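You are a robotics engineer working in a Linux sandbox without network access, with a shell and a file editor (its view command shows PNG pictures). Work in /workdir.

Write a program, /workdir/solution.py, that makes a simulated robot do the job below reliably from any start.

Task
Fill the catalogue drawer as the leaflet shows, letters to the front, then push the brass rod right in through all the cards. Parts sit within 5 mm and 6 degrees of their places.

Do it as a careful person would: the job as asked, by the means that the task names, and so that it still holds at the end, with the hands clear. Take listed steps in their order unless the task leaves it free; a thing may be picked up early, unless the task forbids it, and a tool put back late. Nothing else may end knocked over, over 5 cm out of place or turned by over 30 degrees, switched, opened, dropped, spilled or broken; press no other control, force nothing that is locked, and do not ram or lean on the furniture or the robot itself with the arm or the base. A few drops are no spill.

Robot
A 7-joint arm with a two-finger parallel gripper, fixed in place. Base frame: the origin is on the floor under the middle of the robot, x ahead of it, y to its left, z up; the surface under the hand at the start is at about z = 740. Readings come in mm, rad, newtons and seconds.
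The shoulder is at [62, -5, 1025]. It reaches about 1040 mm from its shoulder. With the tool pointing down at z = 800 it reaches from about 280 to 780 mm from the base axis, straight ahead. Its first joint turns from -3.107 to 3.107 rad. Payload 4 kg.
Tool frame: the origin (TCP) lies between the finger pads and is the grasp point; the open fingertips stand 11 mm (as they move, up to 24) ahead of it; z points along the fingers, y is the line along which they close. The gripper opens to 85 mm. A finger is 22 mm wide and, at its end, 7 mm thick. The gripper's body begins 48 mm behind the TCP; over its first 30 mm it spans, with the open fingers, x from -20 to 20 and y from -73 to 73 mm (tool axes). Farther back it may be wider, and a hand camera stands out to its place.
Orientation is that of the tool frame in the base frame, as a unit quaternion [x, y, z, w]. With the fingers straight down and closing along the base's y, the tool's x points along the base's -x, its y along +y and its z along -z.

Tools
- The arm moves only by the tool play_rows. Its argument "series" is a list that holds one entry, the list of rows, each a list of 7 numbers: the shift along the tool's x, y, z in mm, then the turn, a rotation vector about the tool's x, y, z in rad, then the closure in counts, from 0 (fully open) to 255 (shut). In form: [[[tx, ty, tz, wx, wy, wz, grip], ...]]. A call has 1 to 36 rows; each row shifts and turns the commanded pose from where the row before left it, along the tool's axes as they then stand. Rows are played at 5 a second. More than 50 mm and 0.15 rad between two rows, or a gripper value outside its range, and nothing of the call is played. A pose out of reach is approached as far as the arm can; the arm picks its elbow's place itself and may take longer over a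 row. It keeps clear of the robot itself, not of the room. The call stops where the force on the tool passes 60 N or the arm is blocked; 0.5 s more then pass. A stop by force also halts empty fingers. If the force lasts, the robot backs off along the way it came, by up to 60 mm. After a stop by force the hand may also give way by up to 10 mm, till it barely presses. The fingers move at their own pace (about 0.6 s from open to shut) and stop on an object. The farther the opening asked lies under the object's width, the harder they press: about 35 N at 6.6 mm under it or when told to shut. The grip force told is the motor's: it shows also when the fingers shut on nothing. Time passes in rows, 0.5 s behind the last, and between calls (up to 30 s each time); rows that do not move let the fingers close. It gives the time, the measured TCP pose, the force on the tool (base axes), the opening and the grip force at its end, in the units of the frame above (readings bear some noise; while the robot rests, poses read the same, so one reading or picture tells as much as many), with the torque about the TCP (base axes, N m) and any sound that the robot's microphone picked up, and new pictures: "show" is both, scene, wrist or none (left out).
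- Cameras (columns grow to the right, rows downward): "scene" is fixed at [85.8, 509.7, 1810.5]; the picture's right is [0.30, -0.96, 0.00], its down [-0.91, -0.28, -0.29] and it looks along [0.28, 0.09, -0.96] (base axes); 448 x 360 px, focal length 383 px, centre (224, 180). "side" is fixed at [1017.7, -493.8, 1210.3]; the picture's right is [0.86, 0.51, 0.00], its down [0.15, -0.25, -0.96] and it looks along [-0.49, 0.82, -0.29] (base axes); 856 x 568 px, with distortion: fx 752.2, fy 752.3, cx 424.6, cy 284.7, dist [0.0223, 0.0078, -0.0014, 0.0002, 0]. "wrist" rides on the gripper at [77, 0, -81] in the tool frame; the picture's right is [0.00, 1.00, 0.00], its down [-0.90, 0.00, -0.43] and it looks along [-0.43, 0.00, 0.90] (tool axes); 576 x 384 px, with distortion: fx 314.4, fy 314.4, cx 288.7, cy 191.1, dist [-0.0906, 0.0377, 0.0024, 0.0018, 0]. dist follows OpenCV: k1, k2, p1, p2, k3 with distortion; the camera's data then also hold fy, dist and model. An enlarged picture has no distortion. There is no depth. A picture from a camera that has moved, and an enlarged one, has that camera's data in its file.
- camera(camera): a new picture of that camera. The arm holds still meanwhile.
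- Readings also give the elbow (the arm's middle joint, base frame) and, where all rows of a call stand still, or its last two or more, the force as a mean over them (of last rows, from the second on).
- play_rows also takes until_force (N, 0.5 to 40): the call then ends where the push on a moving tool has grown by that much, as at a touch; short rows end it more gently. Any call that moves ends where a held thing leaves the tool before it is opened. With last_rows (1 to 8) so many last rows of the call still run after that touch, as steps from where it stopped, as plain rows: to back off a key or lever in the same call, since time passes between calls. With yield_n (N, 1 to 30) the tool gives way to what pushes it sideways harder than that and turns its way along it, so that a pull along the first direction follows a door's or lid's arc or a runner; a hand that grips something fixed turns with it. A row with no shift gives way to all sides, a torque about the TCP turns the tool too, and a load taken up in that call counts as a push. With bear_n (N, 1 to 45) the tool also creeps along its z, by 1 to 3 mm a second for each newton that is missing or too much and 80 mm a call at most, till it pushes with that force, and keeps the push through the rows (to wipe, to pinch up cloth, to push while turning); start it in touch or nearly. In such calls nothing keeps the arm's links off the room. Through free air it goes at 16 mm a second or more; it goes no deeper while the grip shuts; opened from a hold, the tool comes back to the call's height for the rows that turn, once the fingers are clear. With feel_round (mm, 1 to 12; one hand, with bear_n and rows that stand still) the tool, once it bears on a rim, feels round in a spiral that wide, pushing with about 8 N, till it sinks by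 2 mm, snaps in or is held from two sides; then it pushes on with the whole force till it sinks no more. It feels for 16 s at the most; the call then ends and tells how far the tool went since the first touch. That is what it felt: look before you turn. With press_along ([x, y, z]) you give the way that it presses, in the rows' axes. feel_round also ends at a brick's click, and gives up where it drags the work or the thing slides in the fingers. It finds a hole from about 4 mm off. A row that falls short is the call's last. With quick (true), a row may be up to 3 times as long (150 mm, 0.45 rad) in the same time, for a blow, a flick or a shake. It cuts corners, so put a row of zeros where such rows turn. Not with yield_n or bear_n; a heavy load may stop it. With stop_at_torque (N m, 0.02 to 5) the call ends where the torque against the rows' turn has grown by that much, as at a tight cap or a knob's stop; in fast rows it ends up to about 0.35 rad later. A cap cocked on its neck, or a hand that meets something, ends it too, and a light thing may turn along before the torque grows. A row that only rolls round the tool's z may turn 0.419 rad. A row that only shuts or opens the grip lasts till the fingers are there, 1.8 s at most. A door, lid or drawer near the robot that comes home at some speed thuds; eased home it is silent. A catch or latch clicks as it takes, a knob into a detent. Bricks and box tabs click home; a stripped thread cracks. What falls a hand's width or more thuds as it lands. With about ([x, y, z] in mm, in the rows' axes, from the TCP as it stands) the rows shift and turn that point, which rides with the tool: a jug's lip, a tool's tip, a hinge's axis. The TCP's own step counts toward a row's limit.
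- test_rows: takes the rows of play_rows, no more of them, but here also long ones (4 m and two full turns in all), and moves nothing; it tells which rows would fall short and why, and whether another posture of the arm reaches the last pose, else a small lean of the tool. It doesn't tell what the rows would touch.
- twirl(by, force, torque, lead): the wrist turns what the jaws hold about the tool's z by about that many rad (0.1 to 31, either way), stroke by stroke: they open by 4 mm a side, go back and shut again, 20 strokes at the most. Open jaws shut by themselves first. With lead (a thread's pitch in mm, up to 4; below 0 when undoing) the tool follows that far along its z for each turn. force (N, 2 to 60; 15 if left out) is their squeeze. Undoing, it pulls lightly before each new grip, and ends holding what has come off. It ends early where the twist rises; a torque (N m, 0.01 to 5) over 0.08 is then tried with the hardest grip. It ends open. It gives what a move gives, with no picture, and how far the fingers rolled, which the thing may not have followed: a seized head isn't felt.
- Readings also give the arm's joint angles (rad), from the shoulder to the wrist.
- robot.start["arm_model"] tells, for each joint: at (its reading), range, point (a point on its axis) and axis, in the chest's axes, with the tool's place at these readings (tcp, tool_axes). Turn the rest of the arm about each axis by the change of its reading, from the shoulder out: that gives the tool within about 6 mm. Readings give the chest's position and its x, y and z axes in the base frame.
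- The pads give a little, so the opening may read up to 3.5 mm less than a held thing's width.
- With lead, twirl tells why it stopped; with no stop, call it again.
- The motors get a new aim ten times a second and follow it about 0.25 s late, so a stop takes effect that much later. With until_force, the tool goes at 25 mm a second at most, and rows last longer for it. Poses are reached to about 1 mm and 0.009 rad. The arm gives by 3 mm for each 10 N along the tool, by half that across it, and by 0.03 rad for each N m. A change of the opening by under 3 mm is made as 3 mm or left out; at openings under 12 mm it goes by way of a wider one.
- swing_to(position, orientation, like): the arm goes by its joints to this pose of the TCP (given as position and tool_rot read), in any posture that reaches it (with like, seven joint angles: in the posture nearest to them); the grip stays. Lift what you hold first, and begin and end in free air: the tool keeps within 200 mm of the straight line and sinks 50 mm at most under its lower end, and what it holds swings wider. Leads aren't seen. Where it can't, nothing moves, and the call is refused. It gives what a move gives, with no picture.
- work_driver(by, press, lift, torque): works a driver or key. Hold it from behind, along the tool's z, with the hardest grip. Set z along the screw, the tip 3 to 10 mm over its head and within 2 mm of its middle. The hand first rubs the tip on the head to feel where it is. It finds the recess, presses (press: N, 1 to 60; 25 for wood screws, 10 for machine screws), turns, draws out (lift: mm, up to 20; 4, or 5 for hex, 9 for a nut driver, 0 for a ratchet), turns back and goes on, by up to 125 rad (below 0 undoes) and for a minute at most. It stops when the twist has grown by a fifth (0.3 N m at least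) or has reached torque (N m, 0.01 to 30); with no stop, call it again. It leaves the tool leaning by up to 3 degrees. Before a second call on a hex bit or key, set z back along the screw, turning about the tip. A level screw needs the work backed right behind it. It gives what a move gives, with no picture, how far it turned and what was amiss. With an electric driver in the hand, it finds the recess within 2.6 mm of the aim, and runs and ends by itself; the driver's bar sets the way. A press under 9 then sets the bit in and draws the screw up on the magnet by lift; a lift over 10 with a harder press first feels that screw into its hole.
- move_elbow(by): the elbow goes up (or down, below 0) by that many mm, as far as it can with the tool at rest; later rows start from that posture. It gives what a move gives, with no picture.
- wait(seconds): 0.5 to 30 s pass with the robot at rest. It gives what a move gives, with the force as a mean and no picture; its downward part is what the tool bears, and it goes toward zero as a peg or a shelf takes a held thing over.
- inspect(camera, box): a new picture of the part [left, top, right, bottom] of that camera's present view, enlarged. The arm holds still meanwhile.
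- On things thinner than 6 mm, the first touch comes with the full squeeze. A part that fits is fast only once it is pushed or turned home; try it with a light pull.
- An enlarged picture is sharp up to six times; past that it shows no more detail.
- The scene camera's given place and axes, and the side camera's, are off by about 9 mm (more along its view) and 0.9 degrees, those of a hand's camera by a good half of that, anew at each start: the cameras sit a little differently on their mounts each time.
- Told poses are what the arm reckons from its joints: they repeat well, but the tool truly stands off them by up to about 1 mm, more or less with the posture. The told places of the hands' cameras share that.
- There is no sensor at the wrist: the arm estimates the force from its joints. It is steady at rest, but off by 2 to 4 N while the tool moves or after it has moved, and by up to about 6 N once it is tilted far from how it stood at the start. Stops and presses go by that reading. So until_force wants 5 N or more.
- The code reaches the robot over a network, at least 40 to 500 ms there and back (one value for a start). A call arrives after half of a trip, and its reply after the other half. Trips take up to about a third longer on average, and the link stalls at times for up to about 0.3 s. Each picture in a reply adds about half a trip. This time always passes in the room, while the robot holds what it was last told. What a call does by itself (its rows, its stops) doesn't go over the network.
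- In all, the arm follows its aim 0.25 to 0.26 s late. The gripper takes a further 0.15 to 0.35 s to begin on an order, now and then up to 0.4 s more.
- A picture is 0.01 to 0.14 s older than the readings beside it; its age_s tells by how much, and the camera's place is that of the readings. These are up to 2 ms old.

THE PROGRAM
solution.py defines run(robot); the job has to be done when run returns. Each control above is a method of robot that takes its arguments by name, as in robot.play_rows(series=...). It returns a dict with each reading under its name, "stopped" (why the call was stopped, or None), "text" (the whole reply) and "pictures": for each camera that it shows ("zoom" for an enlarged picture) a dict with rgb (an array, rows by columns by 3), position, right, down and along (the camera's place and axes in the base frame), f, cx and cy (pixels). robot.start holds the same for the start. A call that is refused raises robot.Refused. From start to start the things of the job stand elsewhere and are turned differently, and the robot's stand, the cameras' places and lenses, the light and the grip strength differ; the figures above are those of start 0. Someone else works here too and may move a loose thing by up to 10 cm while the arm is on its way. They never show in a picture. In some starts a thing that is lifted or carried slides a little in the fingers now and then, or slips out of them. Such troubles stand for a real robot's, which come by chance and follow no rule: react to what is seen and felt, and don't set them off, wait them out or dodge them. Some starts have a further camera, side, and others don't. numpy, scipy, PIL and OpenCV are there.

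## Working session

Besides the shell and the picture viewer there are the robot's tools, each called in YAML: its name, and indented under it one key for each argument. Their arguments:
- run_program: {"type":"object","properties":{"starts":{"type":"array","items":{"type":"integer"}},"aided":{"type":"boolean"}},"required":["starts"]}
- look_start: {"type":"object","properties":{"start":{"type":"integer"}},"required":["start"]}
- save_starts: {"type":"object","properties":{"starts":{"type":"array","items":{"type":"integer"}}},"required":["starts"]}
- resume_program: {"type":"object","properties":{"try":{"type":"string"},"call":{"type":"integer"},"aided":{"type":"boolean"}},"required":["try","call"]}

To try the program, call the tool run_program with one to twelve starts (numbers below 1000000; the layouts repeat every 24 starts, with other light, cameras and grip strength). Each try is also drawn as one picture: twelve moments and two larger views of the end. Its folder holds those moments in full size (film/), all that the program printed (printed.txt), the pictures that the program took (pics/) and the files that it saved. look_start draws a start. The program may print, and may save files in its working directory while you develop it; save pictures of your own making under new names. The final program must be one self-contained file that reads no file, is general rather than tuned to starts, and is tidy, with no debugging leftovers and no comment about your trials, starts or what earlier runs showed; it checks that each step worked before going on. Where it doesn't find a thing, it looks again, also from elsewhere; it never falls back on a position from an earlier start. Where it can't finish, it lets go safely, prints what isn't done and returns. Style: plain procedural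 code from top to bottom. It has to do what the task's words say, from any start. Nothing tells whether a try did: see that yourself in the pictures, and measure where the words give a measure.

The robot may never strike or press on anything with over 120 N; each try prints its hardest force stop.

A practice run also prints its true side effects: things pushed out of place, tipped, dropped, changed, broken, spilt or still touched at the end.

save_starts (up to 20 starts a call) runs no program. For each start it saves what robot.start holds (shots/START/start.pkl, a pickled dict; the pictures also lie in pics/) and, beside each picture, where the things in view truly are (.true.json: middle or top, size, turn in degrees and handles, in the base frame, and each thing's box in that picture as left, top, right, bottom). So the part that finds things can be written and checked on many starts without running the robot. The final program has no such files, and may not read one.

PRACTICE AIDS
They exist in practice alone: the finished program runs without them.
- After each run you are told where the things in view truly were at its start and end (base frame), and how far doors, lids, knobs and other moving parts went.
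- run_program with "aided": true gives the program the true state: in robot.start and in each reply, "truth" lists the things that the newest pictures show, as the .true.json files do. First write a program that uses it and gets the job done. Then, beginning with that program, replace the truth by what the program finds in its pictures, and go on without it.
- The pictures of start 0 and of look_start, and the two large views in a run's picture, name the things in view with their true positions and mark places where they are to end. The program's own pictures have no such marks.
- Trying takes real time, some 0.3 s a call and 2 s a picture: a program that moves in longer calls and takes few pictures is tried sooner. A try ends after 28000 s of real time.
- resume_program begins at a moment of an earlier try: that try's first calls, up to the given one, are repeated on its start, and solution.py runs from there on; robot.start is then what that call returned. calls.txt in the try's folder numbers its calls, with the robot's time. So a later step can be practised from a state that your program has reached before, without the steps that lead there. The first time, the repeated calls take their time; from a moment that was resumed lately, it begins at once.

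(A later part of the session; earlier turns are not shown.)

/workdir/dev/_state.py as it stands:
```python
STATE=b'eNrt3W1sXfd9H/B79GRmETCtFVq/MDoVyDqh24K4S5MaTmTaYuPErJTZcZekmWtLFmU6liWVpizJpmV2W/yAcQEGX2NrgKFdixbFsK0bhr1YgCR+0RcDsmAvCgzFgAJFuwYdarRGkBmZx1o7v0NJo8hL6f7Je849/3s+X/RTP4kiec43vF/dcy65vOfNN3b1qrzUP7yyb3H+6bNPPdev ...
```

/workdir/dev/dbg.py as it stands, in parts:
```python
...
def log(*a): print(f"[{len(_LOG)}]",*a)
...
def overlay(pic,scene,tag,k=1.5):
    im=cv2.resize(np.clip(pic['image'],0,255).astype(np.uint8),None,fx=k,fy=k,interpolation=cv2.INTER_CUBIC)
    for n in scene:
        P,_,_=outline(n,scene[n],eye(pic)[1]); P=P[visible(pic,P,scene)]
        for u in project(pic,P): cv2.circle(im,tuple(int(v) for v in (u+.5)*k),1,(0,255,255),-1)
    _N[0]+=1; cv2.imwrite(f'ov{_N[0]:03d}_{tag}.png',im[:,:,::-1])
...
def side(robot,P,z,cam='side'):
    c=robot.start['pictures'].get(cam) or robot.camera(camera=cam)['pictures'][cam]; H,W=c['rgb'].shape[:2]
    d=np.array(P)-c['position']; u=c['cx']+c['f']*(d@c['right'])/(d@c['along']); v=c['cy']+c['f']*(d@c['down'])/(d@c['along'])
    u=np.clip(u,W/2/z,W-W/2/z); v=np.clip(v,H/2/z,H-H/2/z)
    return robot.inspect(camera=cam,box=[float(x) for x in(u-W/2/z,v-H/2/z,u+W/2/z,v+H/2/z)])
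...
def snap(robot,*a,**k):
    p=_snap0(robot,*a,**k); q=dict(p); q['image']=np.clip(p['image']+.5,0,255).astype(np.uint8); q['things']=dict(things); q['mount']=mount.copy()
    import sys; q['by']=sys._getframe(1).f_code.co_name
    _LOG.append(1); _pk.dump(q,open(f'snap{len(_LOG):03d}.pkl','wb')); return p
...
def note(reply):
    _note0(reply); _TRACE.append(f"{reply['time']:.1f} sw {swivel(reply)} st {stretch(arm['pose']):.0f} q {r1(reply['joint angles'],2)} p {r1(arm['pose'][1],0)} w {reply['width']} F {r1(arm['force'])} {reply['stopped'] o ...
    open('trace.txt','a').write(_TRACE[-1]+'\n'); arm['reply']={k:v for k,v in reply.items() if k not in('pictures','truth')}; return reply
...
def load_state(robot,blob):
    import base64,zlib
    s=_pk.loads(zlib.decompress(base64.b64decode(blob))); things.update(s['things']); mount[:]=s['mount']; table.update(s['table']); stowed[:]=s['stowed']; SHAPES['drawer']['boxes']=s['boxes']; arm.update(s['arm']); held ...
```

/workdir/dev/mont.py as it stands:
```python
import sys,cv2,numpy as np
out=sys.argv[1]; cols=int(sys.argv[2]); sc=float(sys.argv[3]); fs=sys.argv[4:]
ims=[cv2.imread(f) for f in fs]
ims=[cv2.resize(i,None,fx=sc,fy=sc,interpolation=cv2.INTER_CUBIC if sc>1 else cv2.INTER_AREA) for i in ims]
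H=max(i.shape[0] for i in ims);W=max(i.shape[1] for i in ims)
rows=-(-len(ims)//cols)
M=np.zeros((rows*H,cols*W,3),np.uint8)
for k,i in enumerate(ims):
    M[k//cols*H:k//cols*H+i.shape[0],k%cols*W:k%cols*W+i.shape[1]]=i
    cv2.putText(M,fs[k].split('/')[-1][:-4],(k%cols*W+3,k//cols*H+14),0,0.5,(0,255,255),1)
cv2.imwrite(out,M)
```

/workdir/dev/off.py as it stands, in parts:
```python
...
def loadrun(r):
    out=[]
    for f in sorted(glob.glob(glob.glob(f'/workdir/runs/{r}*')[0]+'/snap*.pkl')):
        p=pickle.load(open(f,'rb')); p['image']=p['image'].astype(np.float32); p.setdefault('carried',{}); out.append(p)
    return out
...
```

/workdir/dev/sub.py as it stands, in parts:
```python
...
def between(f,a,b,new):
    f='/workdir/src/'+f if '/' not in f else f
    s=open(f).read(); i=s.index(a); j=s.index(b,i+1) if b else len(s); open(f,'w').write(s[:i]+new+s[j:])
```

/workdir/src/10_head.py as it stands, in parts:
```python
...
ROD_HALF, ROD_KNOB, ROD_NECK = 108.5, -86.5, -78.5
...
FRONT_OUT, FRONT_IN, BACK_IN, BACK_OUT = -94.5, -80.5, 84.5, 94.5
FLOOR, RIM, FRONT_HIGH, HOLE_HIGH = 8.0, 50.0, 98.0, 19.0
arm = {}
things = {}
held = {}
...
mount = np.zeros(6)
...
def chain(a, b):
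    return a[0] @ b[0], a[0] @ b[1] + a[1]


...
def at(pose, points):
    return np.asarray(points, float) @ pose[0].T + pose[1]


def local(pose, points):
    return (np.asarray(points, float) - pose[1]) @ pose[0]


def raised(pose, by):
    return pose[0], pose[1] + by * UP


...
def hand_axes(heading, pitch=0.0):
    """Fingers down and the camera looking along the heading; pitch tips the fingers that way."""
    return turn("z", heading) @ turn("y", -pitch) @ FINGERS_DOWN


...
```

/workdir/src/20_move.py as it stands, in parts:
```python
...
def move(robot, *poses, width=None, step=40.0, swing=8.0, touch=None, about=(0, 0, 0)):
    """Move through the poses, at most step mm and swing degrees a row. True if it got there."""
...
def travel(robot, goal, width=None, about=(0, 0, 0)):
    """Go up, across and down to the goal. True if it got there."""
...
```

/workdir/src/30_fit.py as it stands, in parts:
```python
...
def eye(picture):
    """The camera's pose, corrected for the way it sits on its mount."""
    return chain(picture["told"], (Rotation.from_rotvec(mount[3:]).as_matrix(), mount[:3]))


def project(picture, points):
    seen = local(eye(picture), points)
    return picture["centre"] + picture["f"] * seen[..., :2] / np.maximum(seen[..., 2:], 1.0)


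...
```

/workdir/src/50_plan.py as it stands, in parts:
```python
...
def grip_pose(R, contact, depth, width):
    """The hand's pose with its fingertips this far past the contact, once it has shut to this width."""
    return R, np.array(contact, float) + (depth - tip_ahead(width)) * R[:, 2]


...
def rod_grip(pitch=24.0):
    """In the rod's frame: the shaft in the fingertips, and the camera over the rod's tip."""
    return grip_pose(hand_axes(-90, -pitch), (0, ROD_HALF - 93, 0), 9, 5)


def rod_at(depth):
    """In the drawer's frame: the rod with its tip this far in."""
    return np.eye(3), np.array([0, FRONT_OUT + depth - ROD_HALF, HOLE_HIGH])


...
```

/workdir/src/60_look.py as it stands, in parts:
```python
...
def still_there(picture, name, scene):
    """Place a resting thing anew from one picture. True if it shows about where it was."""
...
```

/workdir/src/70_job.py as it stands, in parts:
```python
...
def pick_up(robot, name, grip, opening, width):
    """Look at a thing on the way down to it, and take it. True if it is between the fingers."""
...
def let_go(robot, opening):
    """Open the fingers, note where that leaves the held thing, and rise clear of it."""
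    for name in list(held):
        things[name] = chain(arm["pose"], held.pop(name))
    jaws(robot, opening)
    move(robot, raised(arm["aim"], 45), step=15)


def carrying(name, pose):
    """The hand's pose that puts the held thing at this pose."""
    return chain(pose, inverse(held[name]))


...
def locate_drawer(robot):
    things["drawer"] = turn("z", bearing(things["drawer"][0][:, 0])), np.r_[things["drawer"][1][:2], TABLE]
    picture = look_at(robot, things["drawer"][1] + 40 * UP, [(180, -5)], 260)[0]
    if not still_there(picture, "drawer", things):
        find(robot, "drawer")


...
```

resume_program:
  try: "017_start5"
  call: 176
  aided: true

```text
start 5: the program ran to its end; ended at 424 s after 12 calls; force stops 0; side effects: none; picture: runs/018_start5/film.png
truly, at the start (base frame, mm): catalogue drawer middle [461.0, 462.0, 789.0], turned -38.0 degrees; red card pack middle [507.0, 208.0, 797.0], turned -42.0 degrees; yellow card pack middle [132.0, 485.0, 797.0], turned -57.0 degrees; green card pack middle [557.0, 264.0, 797.0], turned -42.0 degrees; blue card pack middle [258.0, 566.0, 797.0], turned -57.0 degrees; pink card pack middle [457.0, 151.0, 797.0], turned -42.0 degrees; grey card pack middle [195.0, 526.0, 797.0], turned -57.0 degrees; follower block middle [110.0, 728.0, 790.0], turned 79.0 degrees; brass rod middle [628.0, 154.0, 768.0], turned -42.0 degrees; card and rod board middle [537.0, 181.0, 756.0], turned -42.0 degrees
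truly, at the end (base frame, mm): catalogue drawer middle [441.0, 423.0, 789.0], turned -62.0 degrees; red card pack middle [378.0, 391.0, 793.0], turned -62.0 degrees; yellow card pack middle [398.0, 401.0, 793.0], turned -62.0 degrees; green card pack middle [417.0, 412.0, 793.0], turned -62.0 degrees; blue card pack middle [437.0, 421.0, 793.0], turned -63.0 degrees; pink card pack middle [457.0, 431.0, 793.0], turned -63.0 degrees; grey card pack middle [476.0, 441.0, 793.0], turned -63.0 degrees; follower block middle [501.0, 454.0, 798.0], turned -62.0 degrees; brass rod middle [628.0, 154.0, 768.0], turned -42.0 degrees; card board middle [173.0, 559.0, 755.0], turned -57.0 degrees; card and rod board middle [537.0, 181.0, 756.0], turned -42.0 degrees
time: 399.4
position: [507.4, 456.7, 921.1]
tool_rot: [0.971, 0.237, 0.029, -0.005]
wrist_force: [0.0, -0.8, -1.5]
torque: [0.27, 0.03, -0.08]
width: 49.6
grip_force: 0.1
joint angles: [0.552, 0.941, -0.679, 0.932, 0.578, 1.368, -0.614]
elbow: [350.9, 171.0, 1275.9]
joints allow a turn about the tool's z of: [2.793, -3.84]
chest position: [0.1, 0.1, 1024.7]
chest axes: [[1.0, 0.0, 0.0], [0.0, 1.0, 0.0], [0.0, 0.0, 1.0]]
0 True True 389 403.8 sw 22 st 389 q [0.61, 0.72, -0.58, 2.04, 0.71, 0.58, -1.21] p [262.0, 329.0, 774.0] w 19.6 F [1.4, 0.2, 0.5]  
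8 True True 351 407.7 sw 16 st 352 q [0.77, 0.65, -0.43, 2.17, 0.94, 0.42, -1.5] p [260.0, 328.0, 774.0] w 19.6 F [1.1, 0.6, -0.3]  
16 True True 315 411.4 sw 8 st 315 q [1.01, 0.61, -0.21, 2.29, 1.47, 0.3, -2.13] p [258.0, 327.0, 773.0] w 19.6 F [-0.8, -1.6, -0.1]  
20 True True 298 415.5 sw 9 st 298 q [1.05, 0.62, -0.22, 2.35, 1.78, 0.38, -2.48] p [257.0, 326.0, 773.0] w 19.6 F [-0.2, -0.4, 0.0]  
24 True True 282 419.7 sw 15 st 283 q [0.97, 0.67, -0.4, 2.39, 1.9, 0.57, -2.65] p [256.0, 327.0, 773.0] w 19.6 F [0.1, 0.1, 0.2]  
28 True True 268 423.6 sw 25 st 267 q [0.87, 0.76, -0.62, 2.44, 1.96, 0.83, -2.74] p [255.0, 326.0, 773.0] w 19.6 F [-0.4, 0.7, 0.3]  
dict_keys(['stopped', 'text', 'time', 'position', 'tool_rot', 'wrist_force', 'torque', 'width', 'grip_force', 'joint angles', 'elbow', "joints allow a turn about the tool's z of", 'chest position', 'chest axes', 'truth', 'pictures', 'arm_model'])
{'at': [-0.37141, 0.40788, -1.10392, 1.48336, 0.36338, 1.4748, 2.40716], 'range': [[-3.05433, 3.05433], [-2.19911, 2.19911], [-3.05433, 3.05433], [0.03491, 2.53073], [-3.05433, 3.05433], [-2.04204, 2.04204], [-3.05433, 3.05433]], 'point': [[60.0, 0.0, -128.4], [58.0, -5.0, 0.0], [133.5, -41.2, 193.1], [207.4, -66.9, 388.5], [357.6, 76.6, 370.4], [435.7, 147.4, 360.0], [435.3, 147.4, 192.6]], 'axis': [[0.0, 0.0, 1.0], [0.3629, 0.9318, 0.0], [-0.3696, 0.1439, -0.918], [-0.6005, 0.7169, 0.3542], [-0.7386, -0.667, 0.0977], [-0.6702, 0.7422, 0.0005], [0.0017, 0.0009, 1.0]], 'slides': [False, False, False, False, False, False, False], 'tcp': [435.0, 147.3, 50.5], 'tool_axes': [[-1.0, 0.0, 0.0017], [0.0, 1.0, -0.0008], [-0.0017, -0.0009, -1.0]]}
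```

```bash
cd /workdir; python - <<'E'
from dev.sub import *
between('50_plan.py','def rod_grip','def rod_at','''def rod_grip(pitch=10.0, depth=11.0):
    """In the rod's frame: the shaft in the fingertips, and the camera over the rod's tip."""
    return grip_pose(hand_axes(-90, -pitch), (0, ROD_HALF - 91, 0), depth, 5)


''')
E
cat > dev/e5.py <<'E'
def rodpics(robot,tag):
    R=chain(arm['pose'],held['rod'])
    overlay(snap(robot),{**things,'rod':R},tag,1)
    for y in (45,90): overlay(snap(robot,6,at(R,[0,y,0])),{'rod':R},tag+'z',1)
    overlay(snap(robot,2.2,at(R,[0,66,0])),{'rod':R},tag+'m',1)
def run(robot):
    load_state(robot,STATE); note(robot.start)
    locate_drawer(robot)
    pick_up(robot,'rod',rod_grip(),28,5); rodpics(robot,'took')
    move(robot, raised(arm["aim"], 25), step=10)
    hand=lambda d,up=0: carrying("rod", chain(things["drawer"], raised(rod_at(d), up)))
    travel(robot,hand(-5,125)); p=snap(robot); still_there(p,'drawer',things); overlay(p,{**things,**p['carried']},'high',1)
    move(robot,hand(-25,110),hand(-25),step=20); rodpics(robot,'low'); print(_TRACE[-1])
    move(robot,hand(-4),step=5); rodpics(robot,'near'); side(robot, at(things["drawer"], [0, FRONT_OUT - 10, HOLE_HIGH]), 6)
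    for d in (15,40,66):
        ok=move(robot,hand(d),step=4,touch=8); print(d,ok,_TRACE[-1]); snap(robot)
    let_go(robot,28); side(robot, at(things["drawer"], [0, FRONT_OUT - 70, HOLE_HIGH]), 4)
    locate_drawer(robot)
    def hand(depth, lift=0.0):
        R = hand_axes(-90, -3)
        return chain(things["drawer"], (R, np.array([0, FRONT_OUT + depth - 2 * ROD_HALF, 6 + lift]) - R @ [11, 0, 24.4]))
    travel(robot, hand(55, 50), width=0); snap(robot); move(robot, hand(55), step=10); print(_TRACE[-1])
    for depth in (100, 150, 180, 184,188,192,200,215):
        ok = move(robot, hand(depth), step=4, touch=25); print(depth,ok,_TRACE[-1]); snap(robot)
        if depth in (184,192): side(robot, at(things["drawer"], [0, FRONT_OUT - 10, HOLE_HIGH]), 6)
    move(robot, hand(200), hand(200, 120)); locate_drawer(robot)
    side(robot, at(things["drawer"], [0, FRONT_OUT - 10, HOLE_HIGH]), 6)
E
./mkr 017 rod dev/e5.py
```

```text
(no output)
```

resume_program:
  try: "017_start5"
  call: 176
  aided: true

```text
start 5: the program ran to its end; ended at 482 s after 68 calls; force stops 0; side effects: none; picture: runs/019_start5/film.png
truly, at the start (base frame, mm): catalogue drawer middle [461.0, 462.0, 789.0], turned -38.0 degrees; red card pack middle [507.0, 208.0, 797.0], turned -42.0 degrees; yellow card pack middle [132.0, 485.0, 797.0], turned -57.0 degrees; green card pack middle [557.0, 264.0, 797.0], turned -42.0 degrees; blue card pack middle [258.0, 566.0, 797.0], turned -57.0 degrees; pink card pack middle [457.0, 151.0, 797.0], turned -42.0 degrees; grey card pack middle [195.0, 526.0, 797.0], turned -57.0 degrees; follower block middle [110.0, 728.0, 790.0], turned 79.0 degrees; brass rod middle [628.0, 154.0, 768.0], turned -42.0 degrees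; card and rod board middle [537.0, 181.0, 756.0], turned -42.0 degrees
truly, at the end (base frame, mm): catalogue drawer middle [463.0, 434.0, 789.0], turned -62.0 degrees; red card pack middle [401.0, 403.0, 793.0], turned -62.0 degrees; yellow card pack middle [420.0, 413.0, 793.0], turned -62.0 degrees; green card pack middle [441.0, 424.0, 793.0], turned -62.0 degrees; blue card pack middle [460.0, 433.0, 793.0], turned -62.0 degrees; pink card pack middle [480.0, 443.0, 793.0], turned -62.0 degrees; grey card pack middle [499.0, 454.0, 793.0], turned -62.0 degrees; follower block middle [522.0, 466.0, 798.0], turned -62.0 degrees; brass rod middle [450.0, 427.0, 758.0], turned -63.0 degrees; card and rod board middle [537.0, 181.0, 756.0], turned -42.0 degrees; card board middle [173.0, 559.0, 755.0], turned -57.0 degrees; catalogue leaflet middle [618.0, 667.0, 873.0], turned -37.0 degrees
[1]   there drawer [0.59, 0.59] (0.85, 41, 1) ([-1.4, -0.4, -0.0], [-0.0, 0.0, 0.3])
[2]   there rod [0.61, 0.61] (0.77, 69, 0.7) ([0.1, 0.1, -0.0], [0.0, -0.0, -0.1])
[3]   there rod [0.75, 0.76] (0.94, 71, 0.6) ([0.1, -1.3, -0.0], [-0.0, 0.0, -0.0])
[3]   took rod 4.8 ([0.8, 0.1, 0.6], [-0.0, 0.1, 0.2])
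[8]   there drawer [0.77, 0.77] (0.99, 68, 1) ([1.1, 0.1, -0.0], [0.0, -0.0, -0.1])
425.7 sw 15 st 336 q [0.82, 0.64, -0.41, 2.22, 1.1, 0.39, -1.7] p [253.0, 324.0, 772.0] w 4.8 F [0.1, 0.3, -0.3]  
15 True 434.0 sw 17 st 368 q [0.72, 0.68, -0.46, 2.11, 1.03, 0.45, -1.54] p [288.0, 342.0, 772.0] w 4.8 F [-1.5, -0.1, -0.6]  
40 True 436.9 sw 19 st 388 q [0.67, 0.71, -0.49, 2.04, 0.99, 0.49, -1.45] p [310.0, 354.0, 772.0] w 4.8 F [-0.4, 0.4, -1.1]  
66 True 439.5 sw 21 st 411 q [0.63, 0.75, -0.52, 1.97, 0.95, 0.53, -1.36] p [334.0, 366.0, 772.0] w 4.8 F [-1.1, -0.3, -0.7]  
[20]   there drawer [0.56, 0.56] (0.83, 39, 1) ([-1.0, -0.1, -0.0], [-0.0, 0.0, 0.1])
454.3 sw 19 st 323 q [0.77, 0.64, -0.53, 2.26, 0.93, 0.44, -1.6] p [202.0, 299.0, 770.0] w 0.0 F [0.2, -0.1, 0.6]  
100 True 457.5 sw 21 st 358 q [0.67, 0.7, -0.57, 2.14, 0.88, 0.51, -1.44] p [242.0, 319.0, 770.0] w 0.0 F [-1.2, 0.3, -0.5]  
150 True 461.5 sw 25 st 400 q [0.58, 0.76, -0.62, 2.0, 0.85, 0.61, -1.31] p [286.0, 342.0, 770.0] w 0.0 F [0.3, -0.8, -0.4]  
180 True 464.3 sw 26 st 424 q [0.54, 0.8, -0.64, 1.92, 0.83, 0.65, -1.23] p [313.0, 356.0, 770.0] w 0.0 F [-0.9, -0.1, -0.1]  
184 True 466.0 sw 27 st 428 q [0.54, 0.8, -0.64, 1.91, 0.82, 0.66, -1.22] p [316.0, 358.0, 770.0] w 0.0 F [0.0, 0.3, -1.0]  
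188 True 468.7 sw 27 st 431 q [0.54, 0.81, -0.64, 1.9, 0.82, 0.67, -1.21] p [320.0, 360.0, 769.0] w 0.0 F [0.0, 0.7, -0.5]  
192 True 470.4 sw 27 st 434 q [0.53, 0.82, -0.65, 1.89, 0.81, 0.68, -1.19] p [321.0, 360.0, 769.0] w 0.0 F [-5.2, -2.2, -0.2]  
200 True 473.4 sw 27 st 443 q [0.53, 0.83, -0.65, 1.86, 0.81, 0.7, -1.18] p [330.0, 365.0, 770.0] w 0.0 F [-4.1, -2.4, 0.2]  
215 True 475.4 sw 28 st 456 q [0.52, 0.84, -0.65, 1.81, 0.8, 0.72, -1.14] p [343.0, 372.0, 770.0] w 0.0 F [-5.4, -2.3, 0.5]  
[30]   there drawer [-0.01, 0.66] (0.85, 70, 1) ([0.5, 24.6, -0.0], [0.0, 0.0, 0.2])
```

```bash
cd /workdir; ls runs/019*/ runs/019*/pics | tr '\n' ' ' | sed 's/[0-9]*_[a-z]*.json//g'; python dev/mont.py pics/a.png 4 0.8 runs/019*/ov*.png
```

```text
runs/019_start5/: calls.txt film film.png ov001_took.png ov002_tookz.png ov003_tookz.png ov004_tookm.png ov005_high.png ov006_low.png ov007_lowz.png ov008_lowz.png ov009_lowm.png ov010_near.png ov011_nearz.png ov012_nearz.png ov013_nearm.png pics printed.txt snap001.pkl snap002.pkl snap003.pkl snap004.pkl snap005.pkl snap006.pkl snap007.pkl snap008.pkl snap009.pkl snap010.pkl snap011.pkl snap012.pkl snap013.pkl snap014.pkl snap015.pkl snap016.pkl snap017.pkl snap018.pkl snap019.pkl snap020.pkl snap021.pkl snap022.pkl snap023.pkl snap024.pkl snap025.pkl snap026.pkl snap027.pkl snap028.pkl snap029.pkl snap030.pkl solution.py trace.txt  runs/019_start5/pics:  215_zoom.png  217_zoom.png  219_zoom.png  223_zoom.png  224_zoom.png  225_zoom.png  226_zoom.png  230_zoom.png  232_zoom.png  233_zoom.png  234_zoom.png  235_zoom.png  237_zoom.png  238_zoom.png  239_zoom.png  240_zoom.png  241_side.png  242_zoom.png  244_zoom.png  246_zoom.png  248_zoom.png  252_side.png  253_zoom.png  255_zoom.png  257_zoom.png  260_zoom.png  262_zoom.png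  264_zoom.png  267_zoom.png  268_side.png  269_zoom.png  271_zoom.png  273_zoom.png  274_side.png  275_zoom.png  277_zoom.png  279_zoom.png  282_zoom.png  283_side.png  284_zoom.png 
```

View /workdir/pics/a.png

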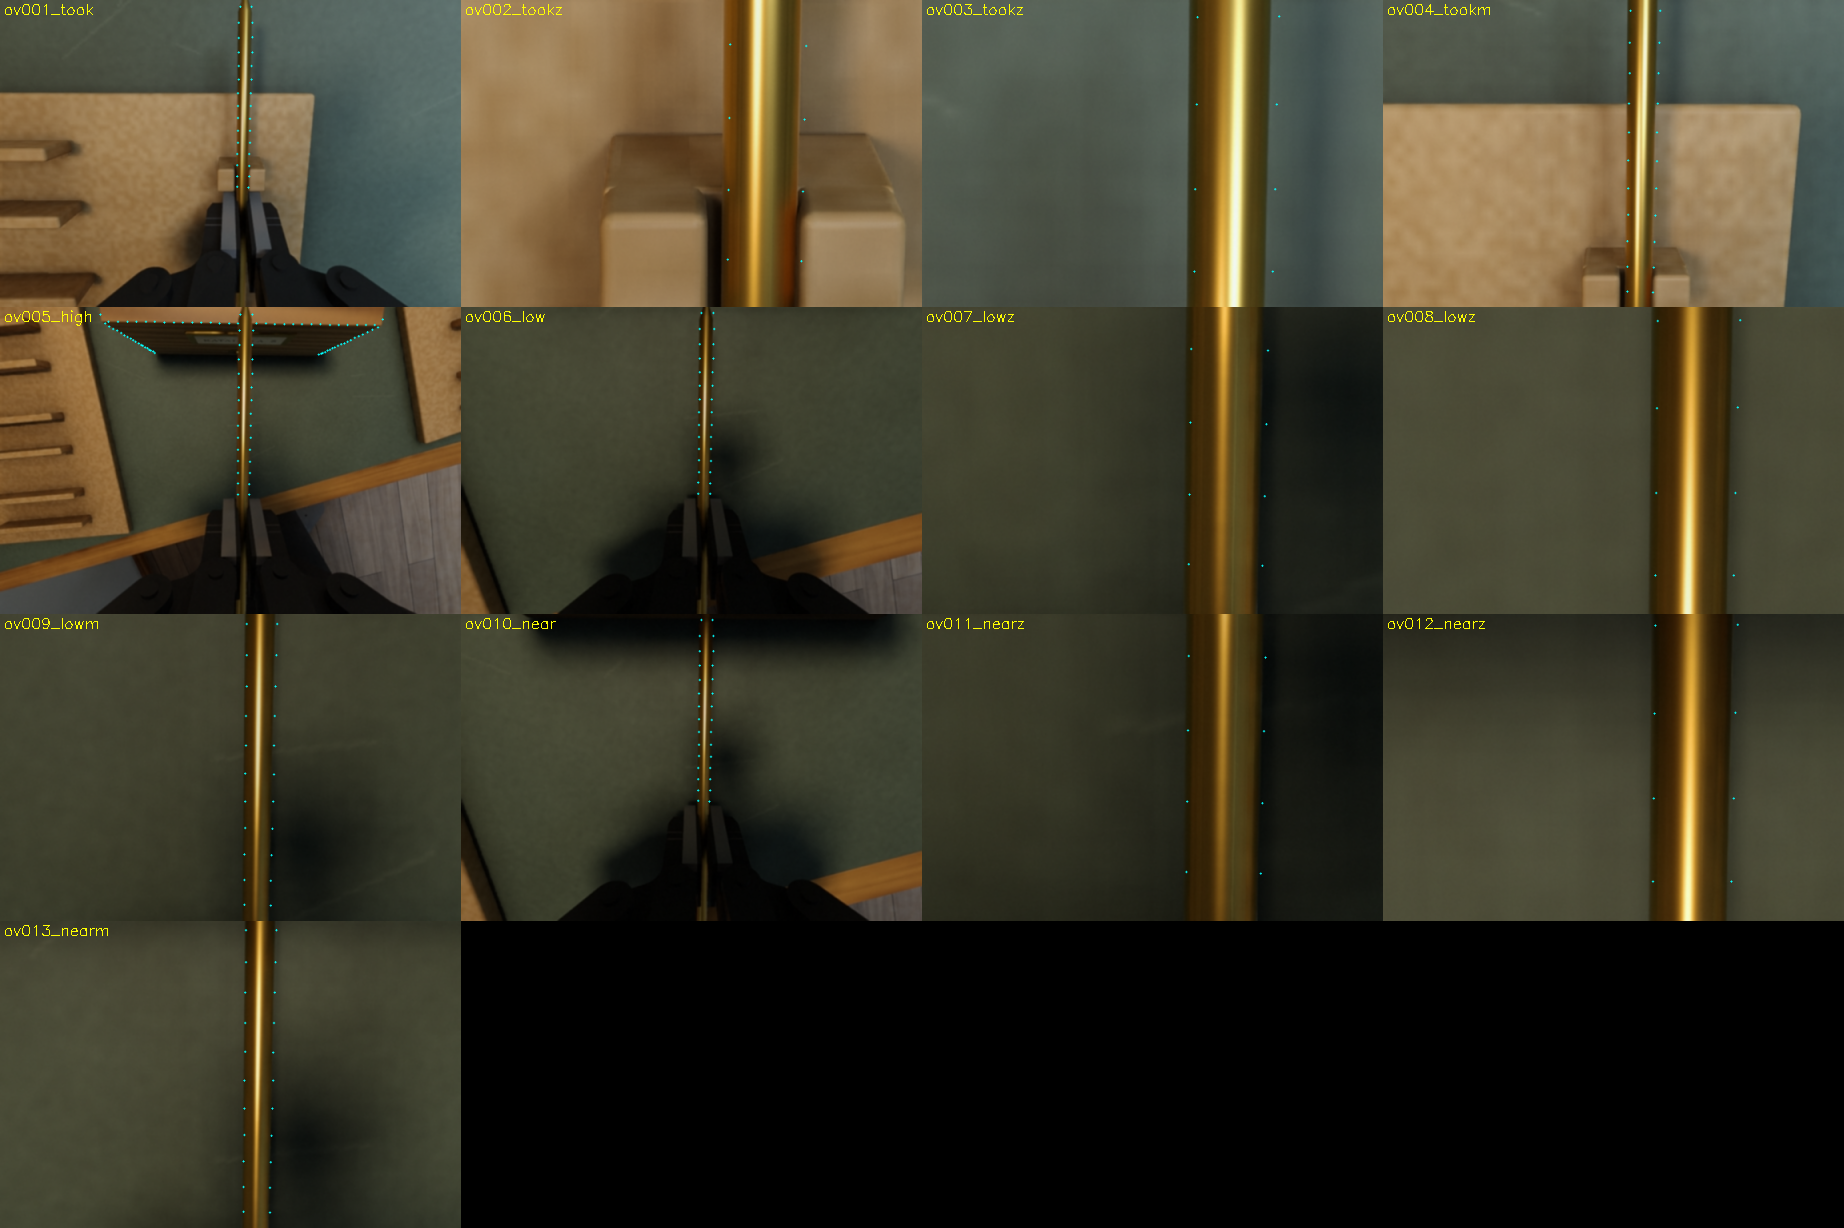

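```bash
cd /workdir; cd runs/019*/pics; python /workdir/dev/mont.py /workdir/pics/a.png 3 0.7 242_zoom.png 253_zoom.png 269_zoom.png 275_zoom.png 255_zoom.png 257_zoom.png 246_zoom.png 273_zoom.png 282_zoom.png; cd /workdir; cat > t.py <<'E'
exec(open('dev/off.py').read())
P=loadrun('019'); mount[:]=P[-1]['mount']
for k in (4,5,6,9,10,11,13,14,15):
    p=P[k]; R=p['carried']['rod']; im=p['image']
    ys=np.arange(25,105,1.0); c=project(p,at(R,np.c_[0*ys,ys,0*ys])); ok=(c[:,1]>8)&(c[:,1]<376)
    out=[]
    for y,(u,v) in list(zip(ys[ok],c[ok]))[::max(1,ok.sum()//5)]:
        d=local(eye(p),at(R,[0,y,0])); 
        exp=np.abs(project(p,at(R,[2.5,y,0]))[0]-project(p,at(R,[-2.5,y,0]))[0])
        row=im[int(v)-6:int(v)+7].mean(0); lg=np.log(row+10); sl=np.linalg.norm(lg[2:]-lg[:-2],axis=1); xs=np.arange(1,575)
        e=[]
        for s in (-1,1):
            m=np.abs(xs-(u-0.06*exp+s*exp/2))<0.14*exp; i=np.argmax(sl*m); a,b,cc=sl[i-1:i+2]; e.append(xs[i]+0.5*(a-cc)/(a-2*b+cc))
        out.append((y,round((e[1]-e[0])/exp*5,2)))
    print(k,round(p['f']),out)
E
python t.py
```

```text
4 1879 [(np.float64(37.0), np.float64(5.35)), (np.float64(41.0), np.float64(5.32)), (np.float64(45.0), np.float64(4.87)), (np.float64(49.0), np.float64(4.86)), (np.float64(53.0), np.float64(4.92)), (np.float64(57.0), np.float64(4.93))]
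5 1793 [(np.float64(78.0), np.float64(4.94)), (np.float64(81.0), np.float64(4.97)), (np.float64(84.0), np.float64(4.97)), (np.float64(87.0), np.float64(4.97)), (np.float64(90.0), np.float64(4.98)), (np.float64(93.0), np.float64(4.98))]
6 670 [(np.float64(38.0), np.float64(5.31)), (np.float64(48.0), np.float64(4.58)), (np.float64(58.0), np.float64(4.74)), (np.float64(68.0), np.float64(4.77)), (np.float64(78.0), np.float64(4.83)), (np.float64(88.0), np.float64(4.86))]
9 1879 [(np.float64(37.0), np.float64(4.97)), (np.float64(41.0), np.float64(4.56)), (np.float64(45.0), np.float64(4.56)), (np.float64(49.0), np.float64(5.01)), (np.float64(53.0), np.float64(5.02)), (np.float64(57.0), np.float64(4.93))]
10 1793 [(np.float64(78.0), np.float64(4.96)), (np.float64(81.0), np.float64(4.95)), (np.float64(84.0), np.float64(4.95)), (np.float64(87.0), np.float64(4.93)), (np.float64(90.0), np.float64(4.94)), (np.float64(93.0), np.float64(4.94))]
11 670 [(np.float64(38.0), np.float64(4.97)), (np.float64(48.0), np.float64(4.96)), (np.float64(58.0), np.float64(4.39)), (np.float64(68.0), np.float64(4.87)), (np.float64(78.0), np.float64(4.91)), (np.float64(88.0), np.float64(4.9))]
13 1879 [(np.float64(37.0), np.float64(4.96)), (np.float64(41.0), np.float64(4.54)), (np.float64(45.0), np.float64(4.97)), (np.float64(49.0), np.float64(4.98)), (np.float64(53.0), np.float64(4.99)), (np.float64(57.0), np.float64(4.93))]
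14 1793 [(np.float64(78.0), np.float64(4.93)), (np.float64(81.0), np.float64(4.91)), (np.float64(84.0), np.float64(4.92)), (np.float64(87.0), np.float64(4.91)), (np.float64(90.0), np.float64(4.9)), (np.float64(93.0), np.float64(4.88))]
15 670 [(np.float64(38.0), np.float64(4.95)), (np.float64(48.0), np.float64(4.94)), (np.float64(58.0), np.float64(4.91)), (np.float64(68.0), np.float64(4.84)), (np.float64(78.0), np.float64(4.86)), (np.float64(88.0), np.float64(4.85))]
```

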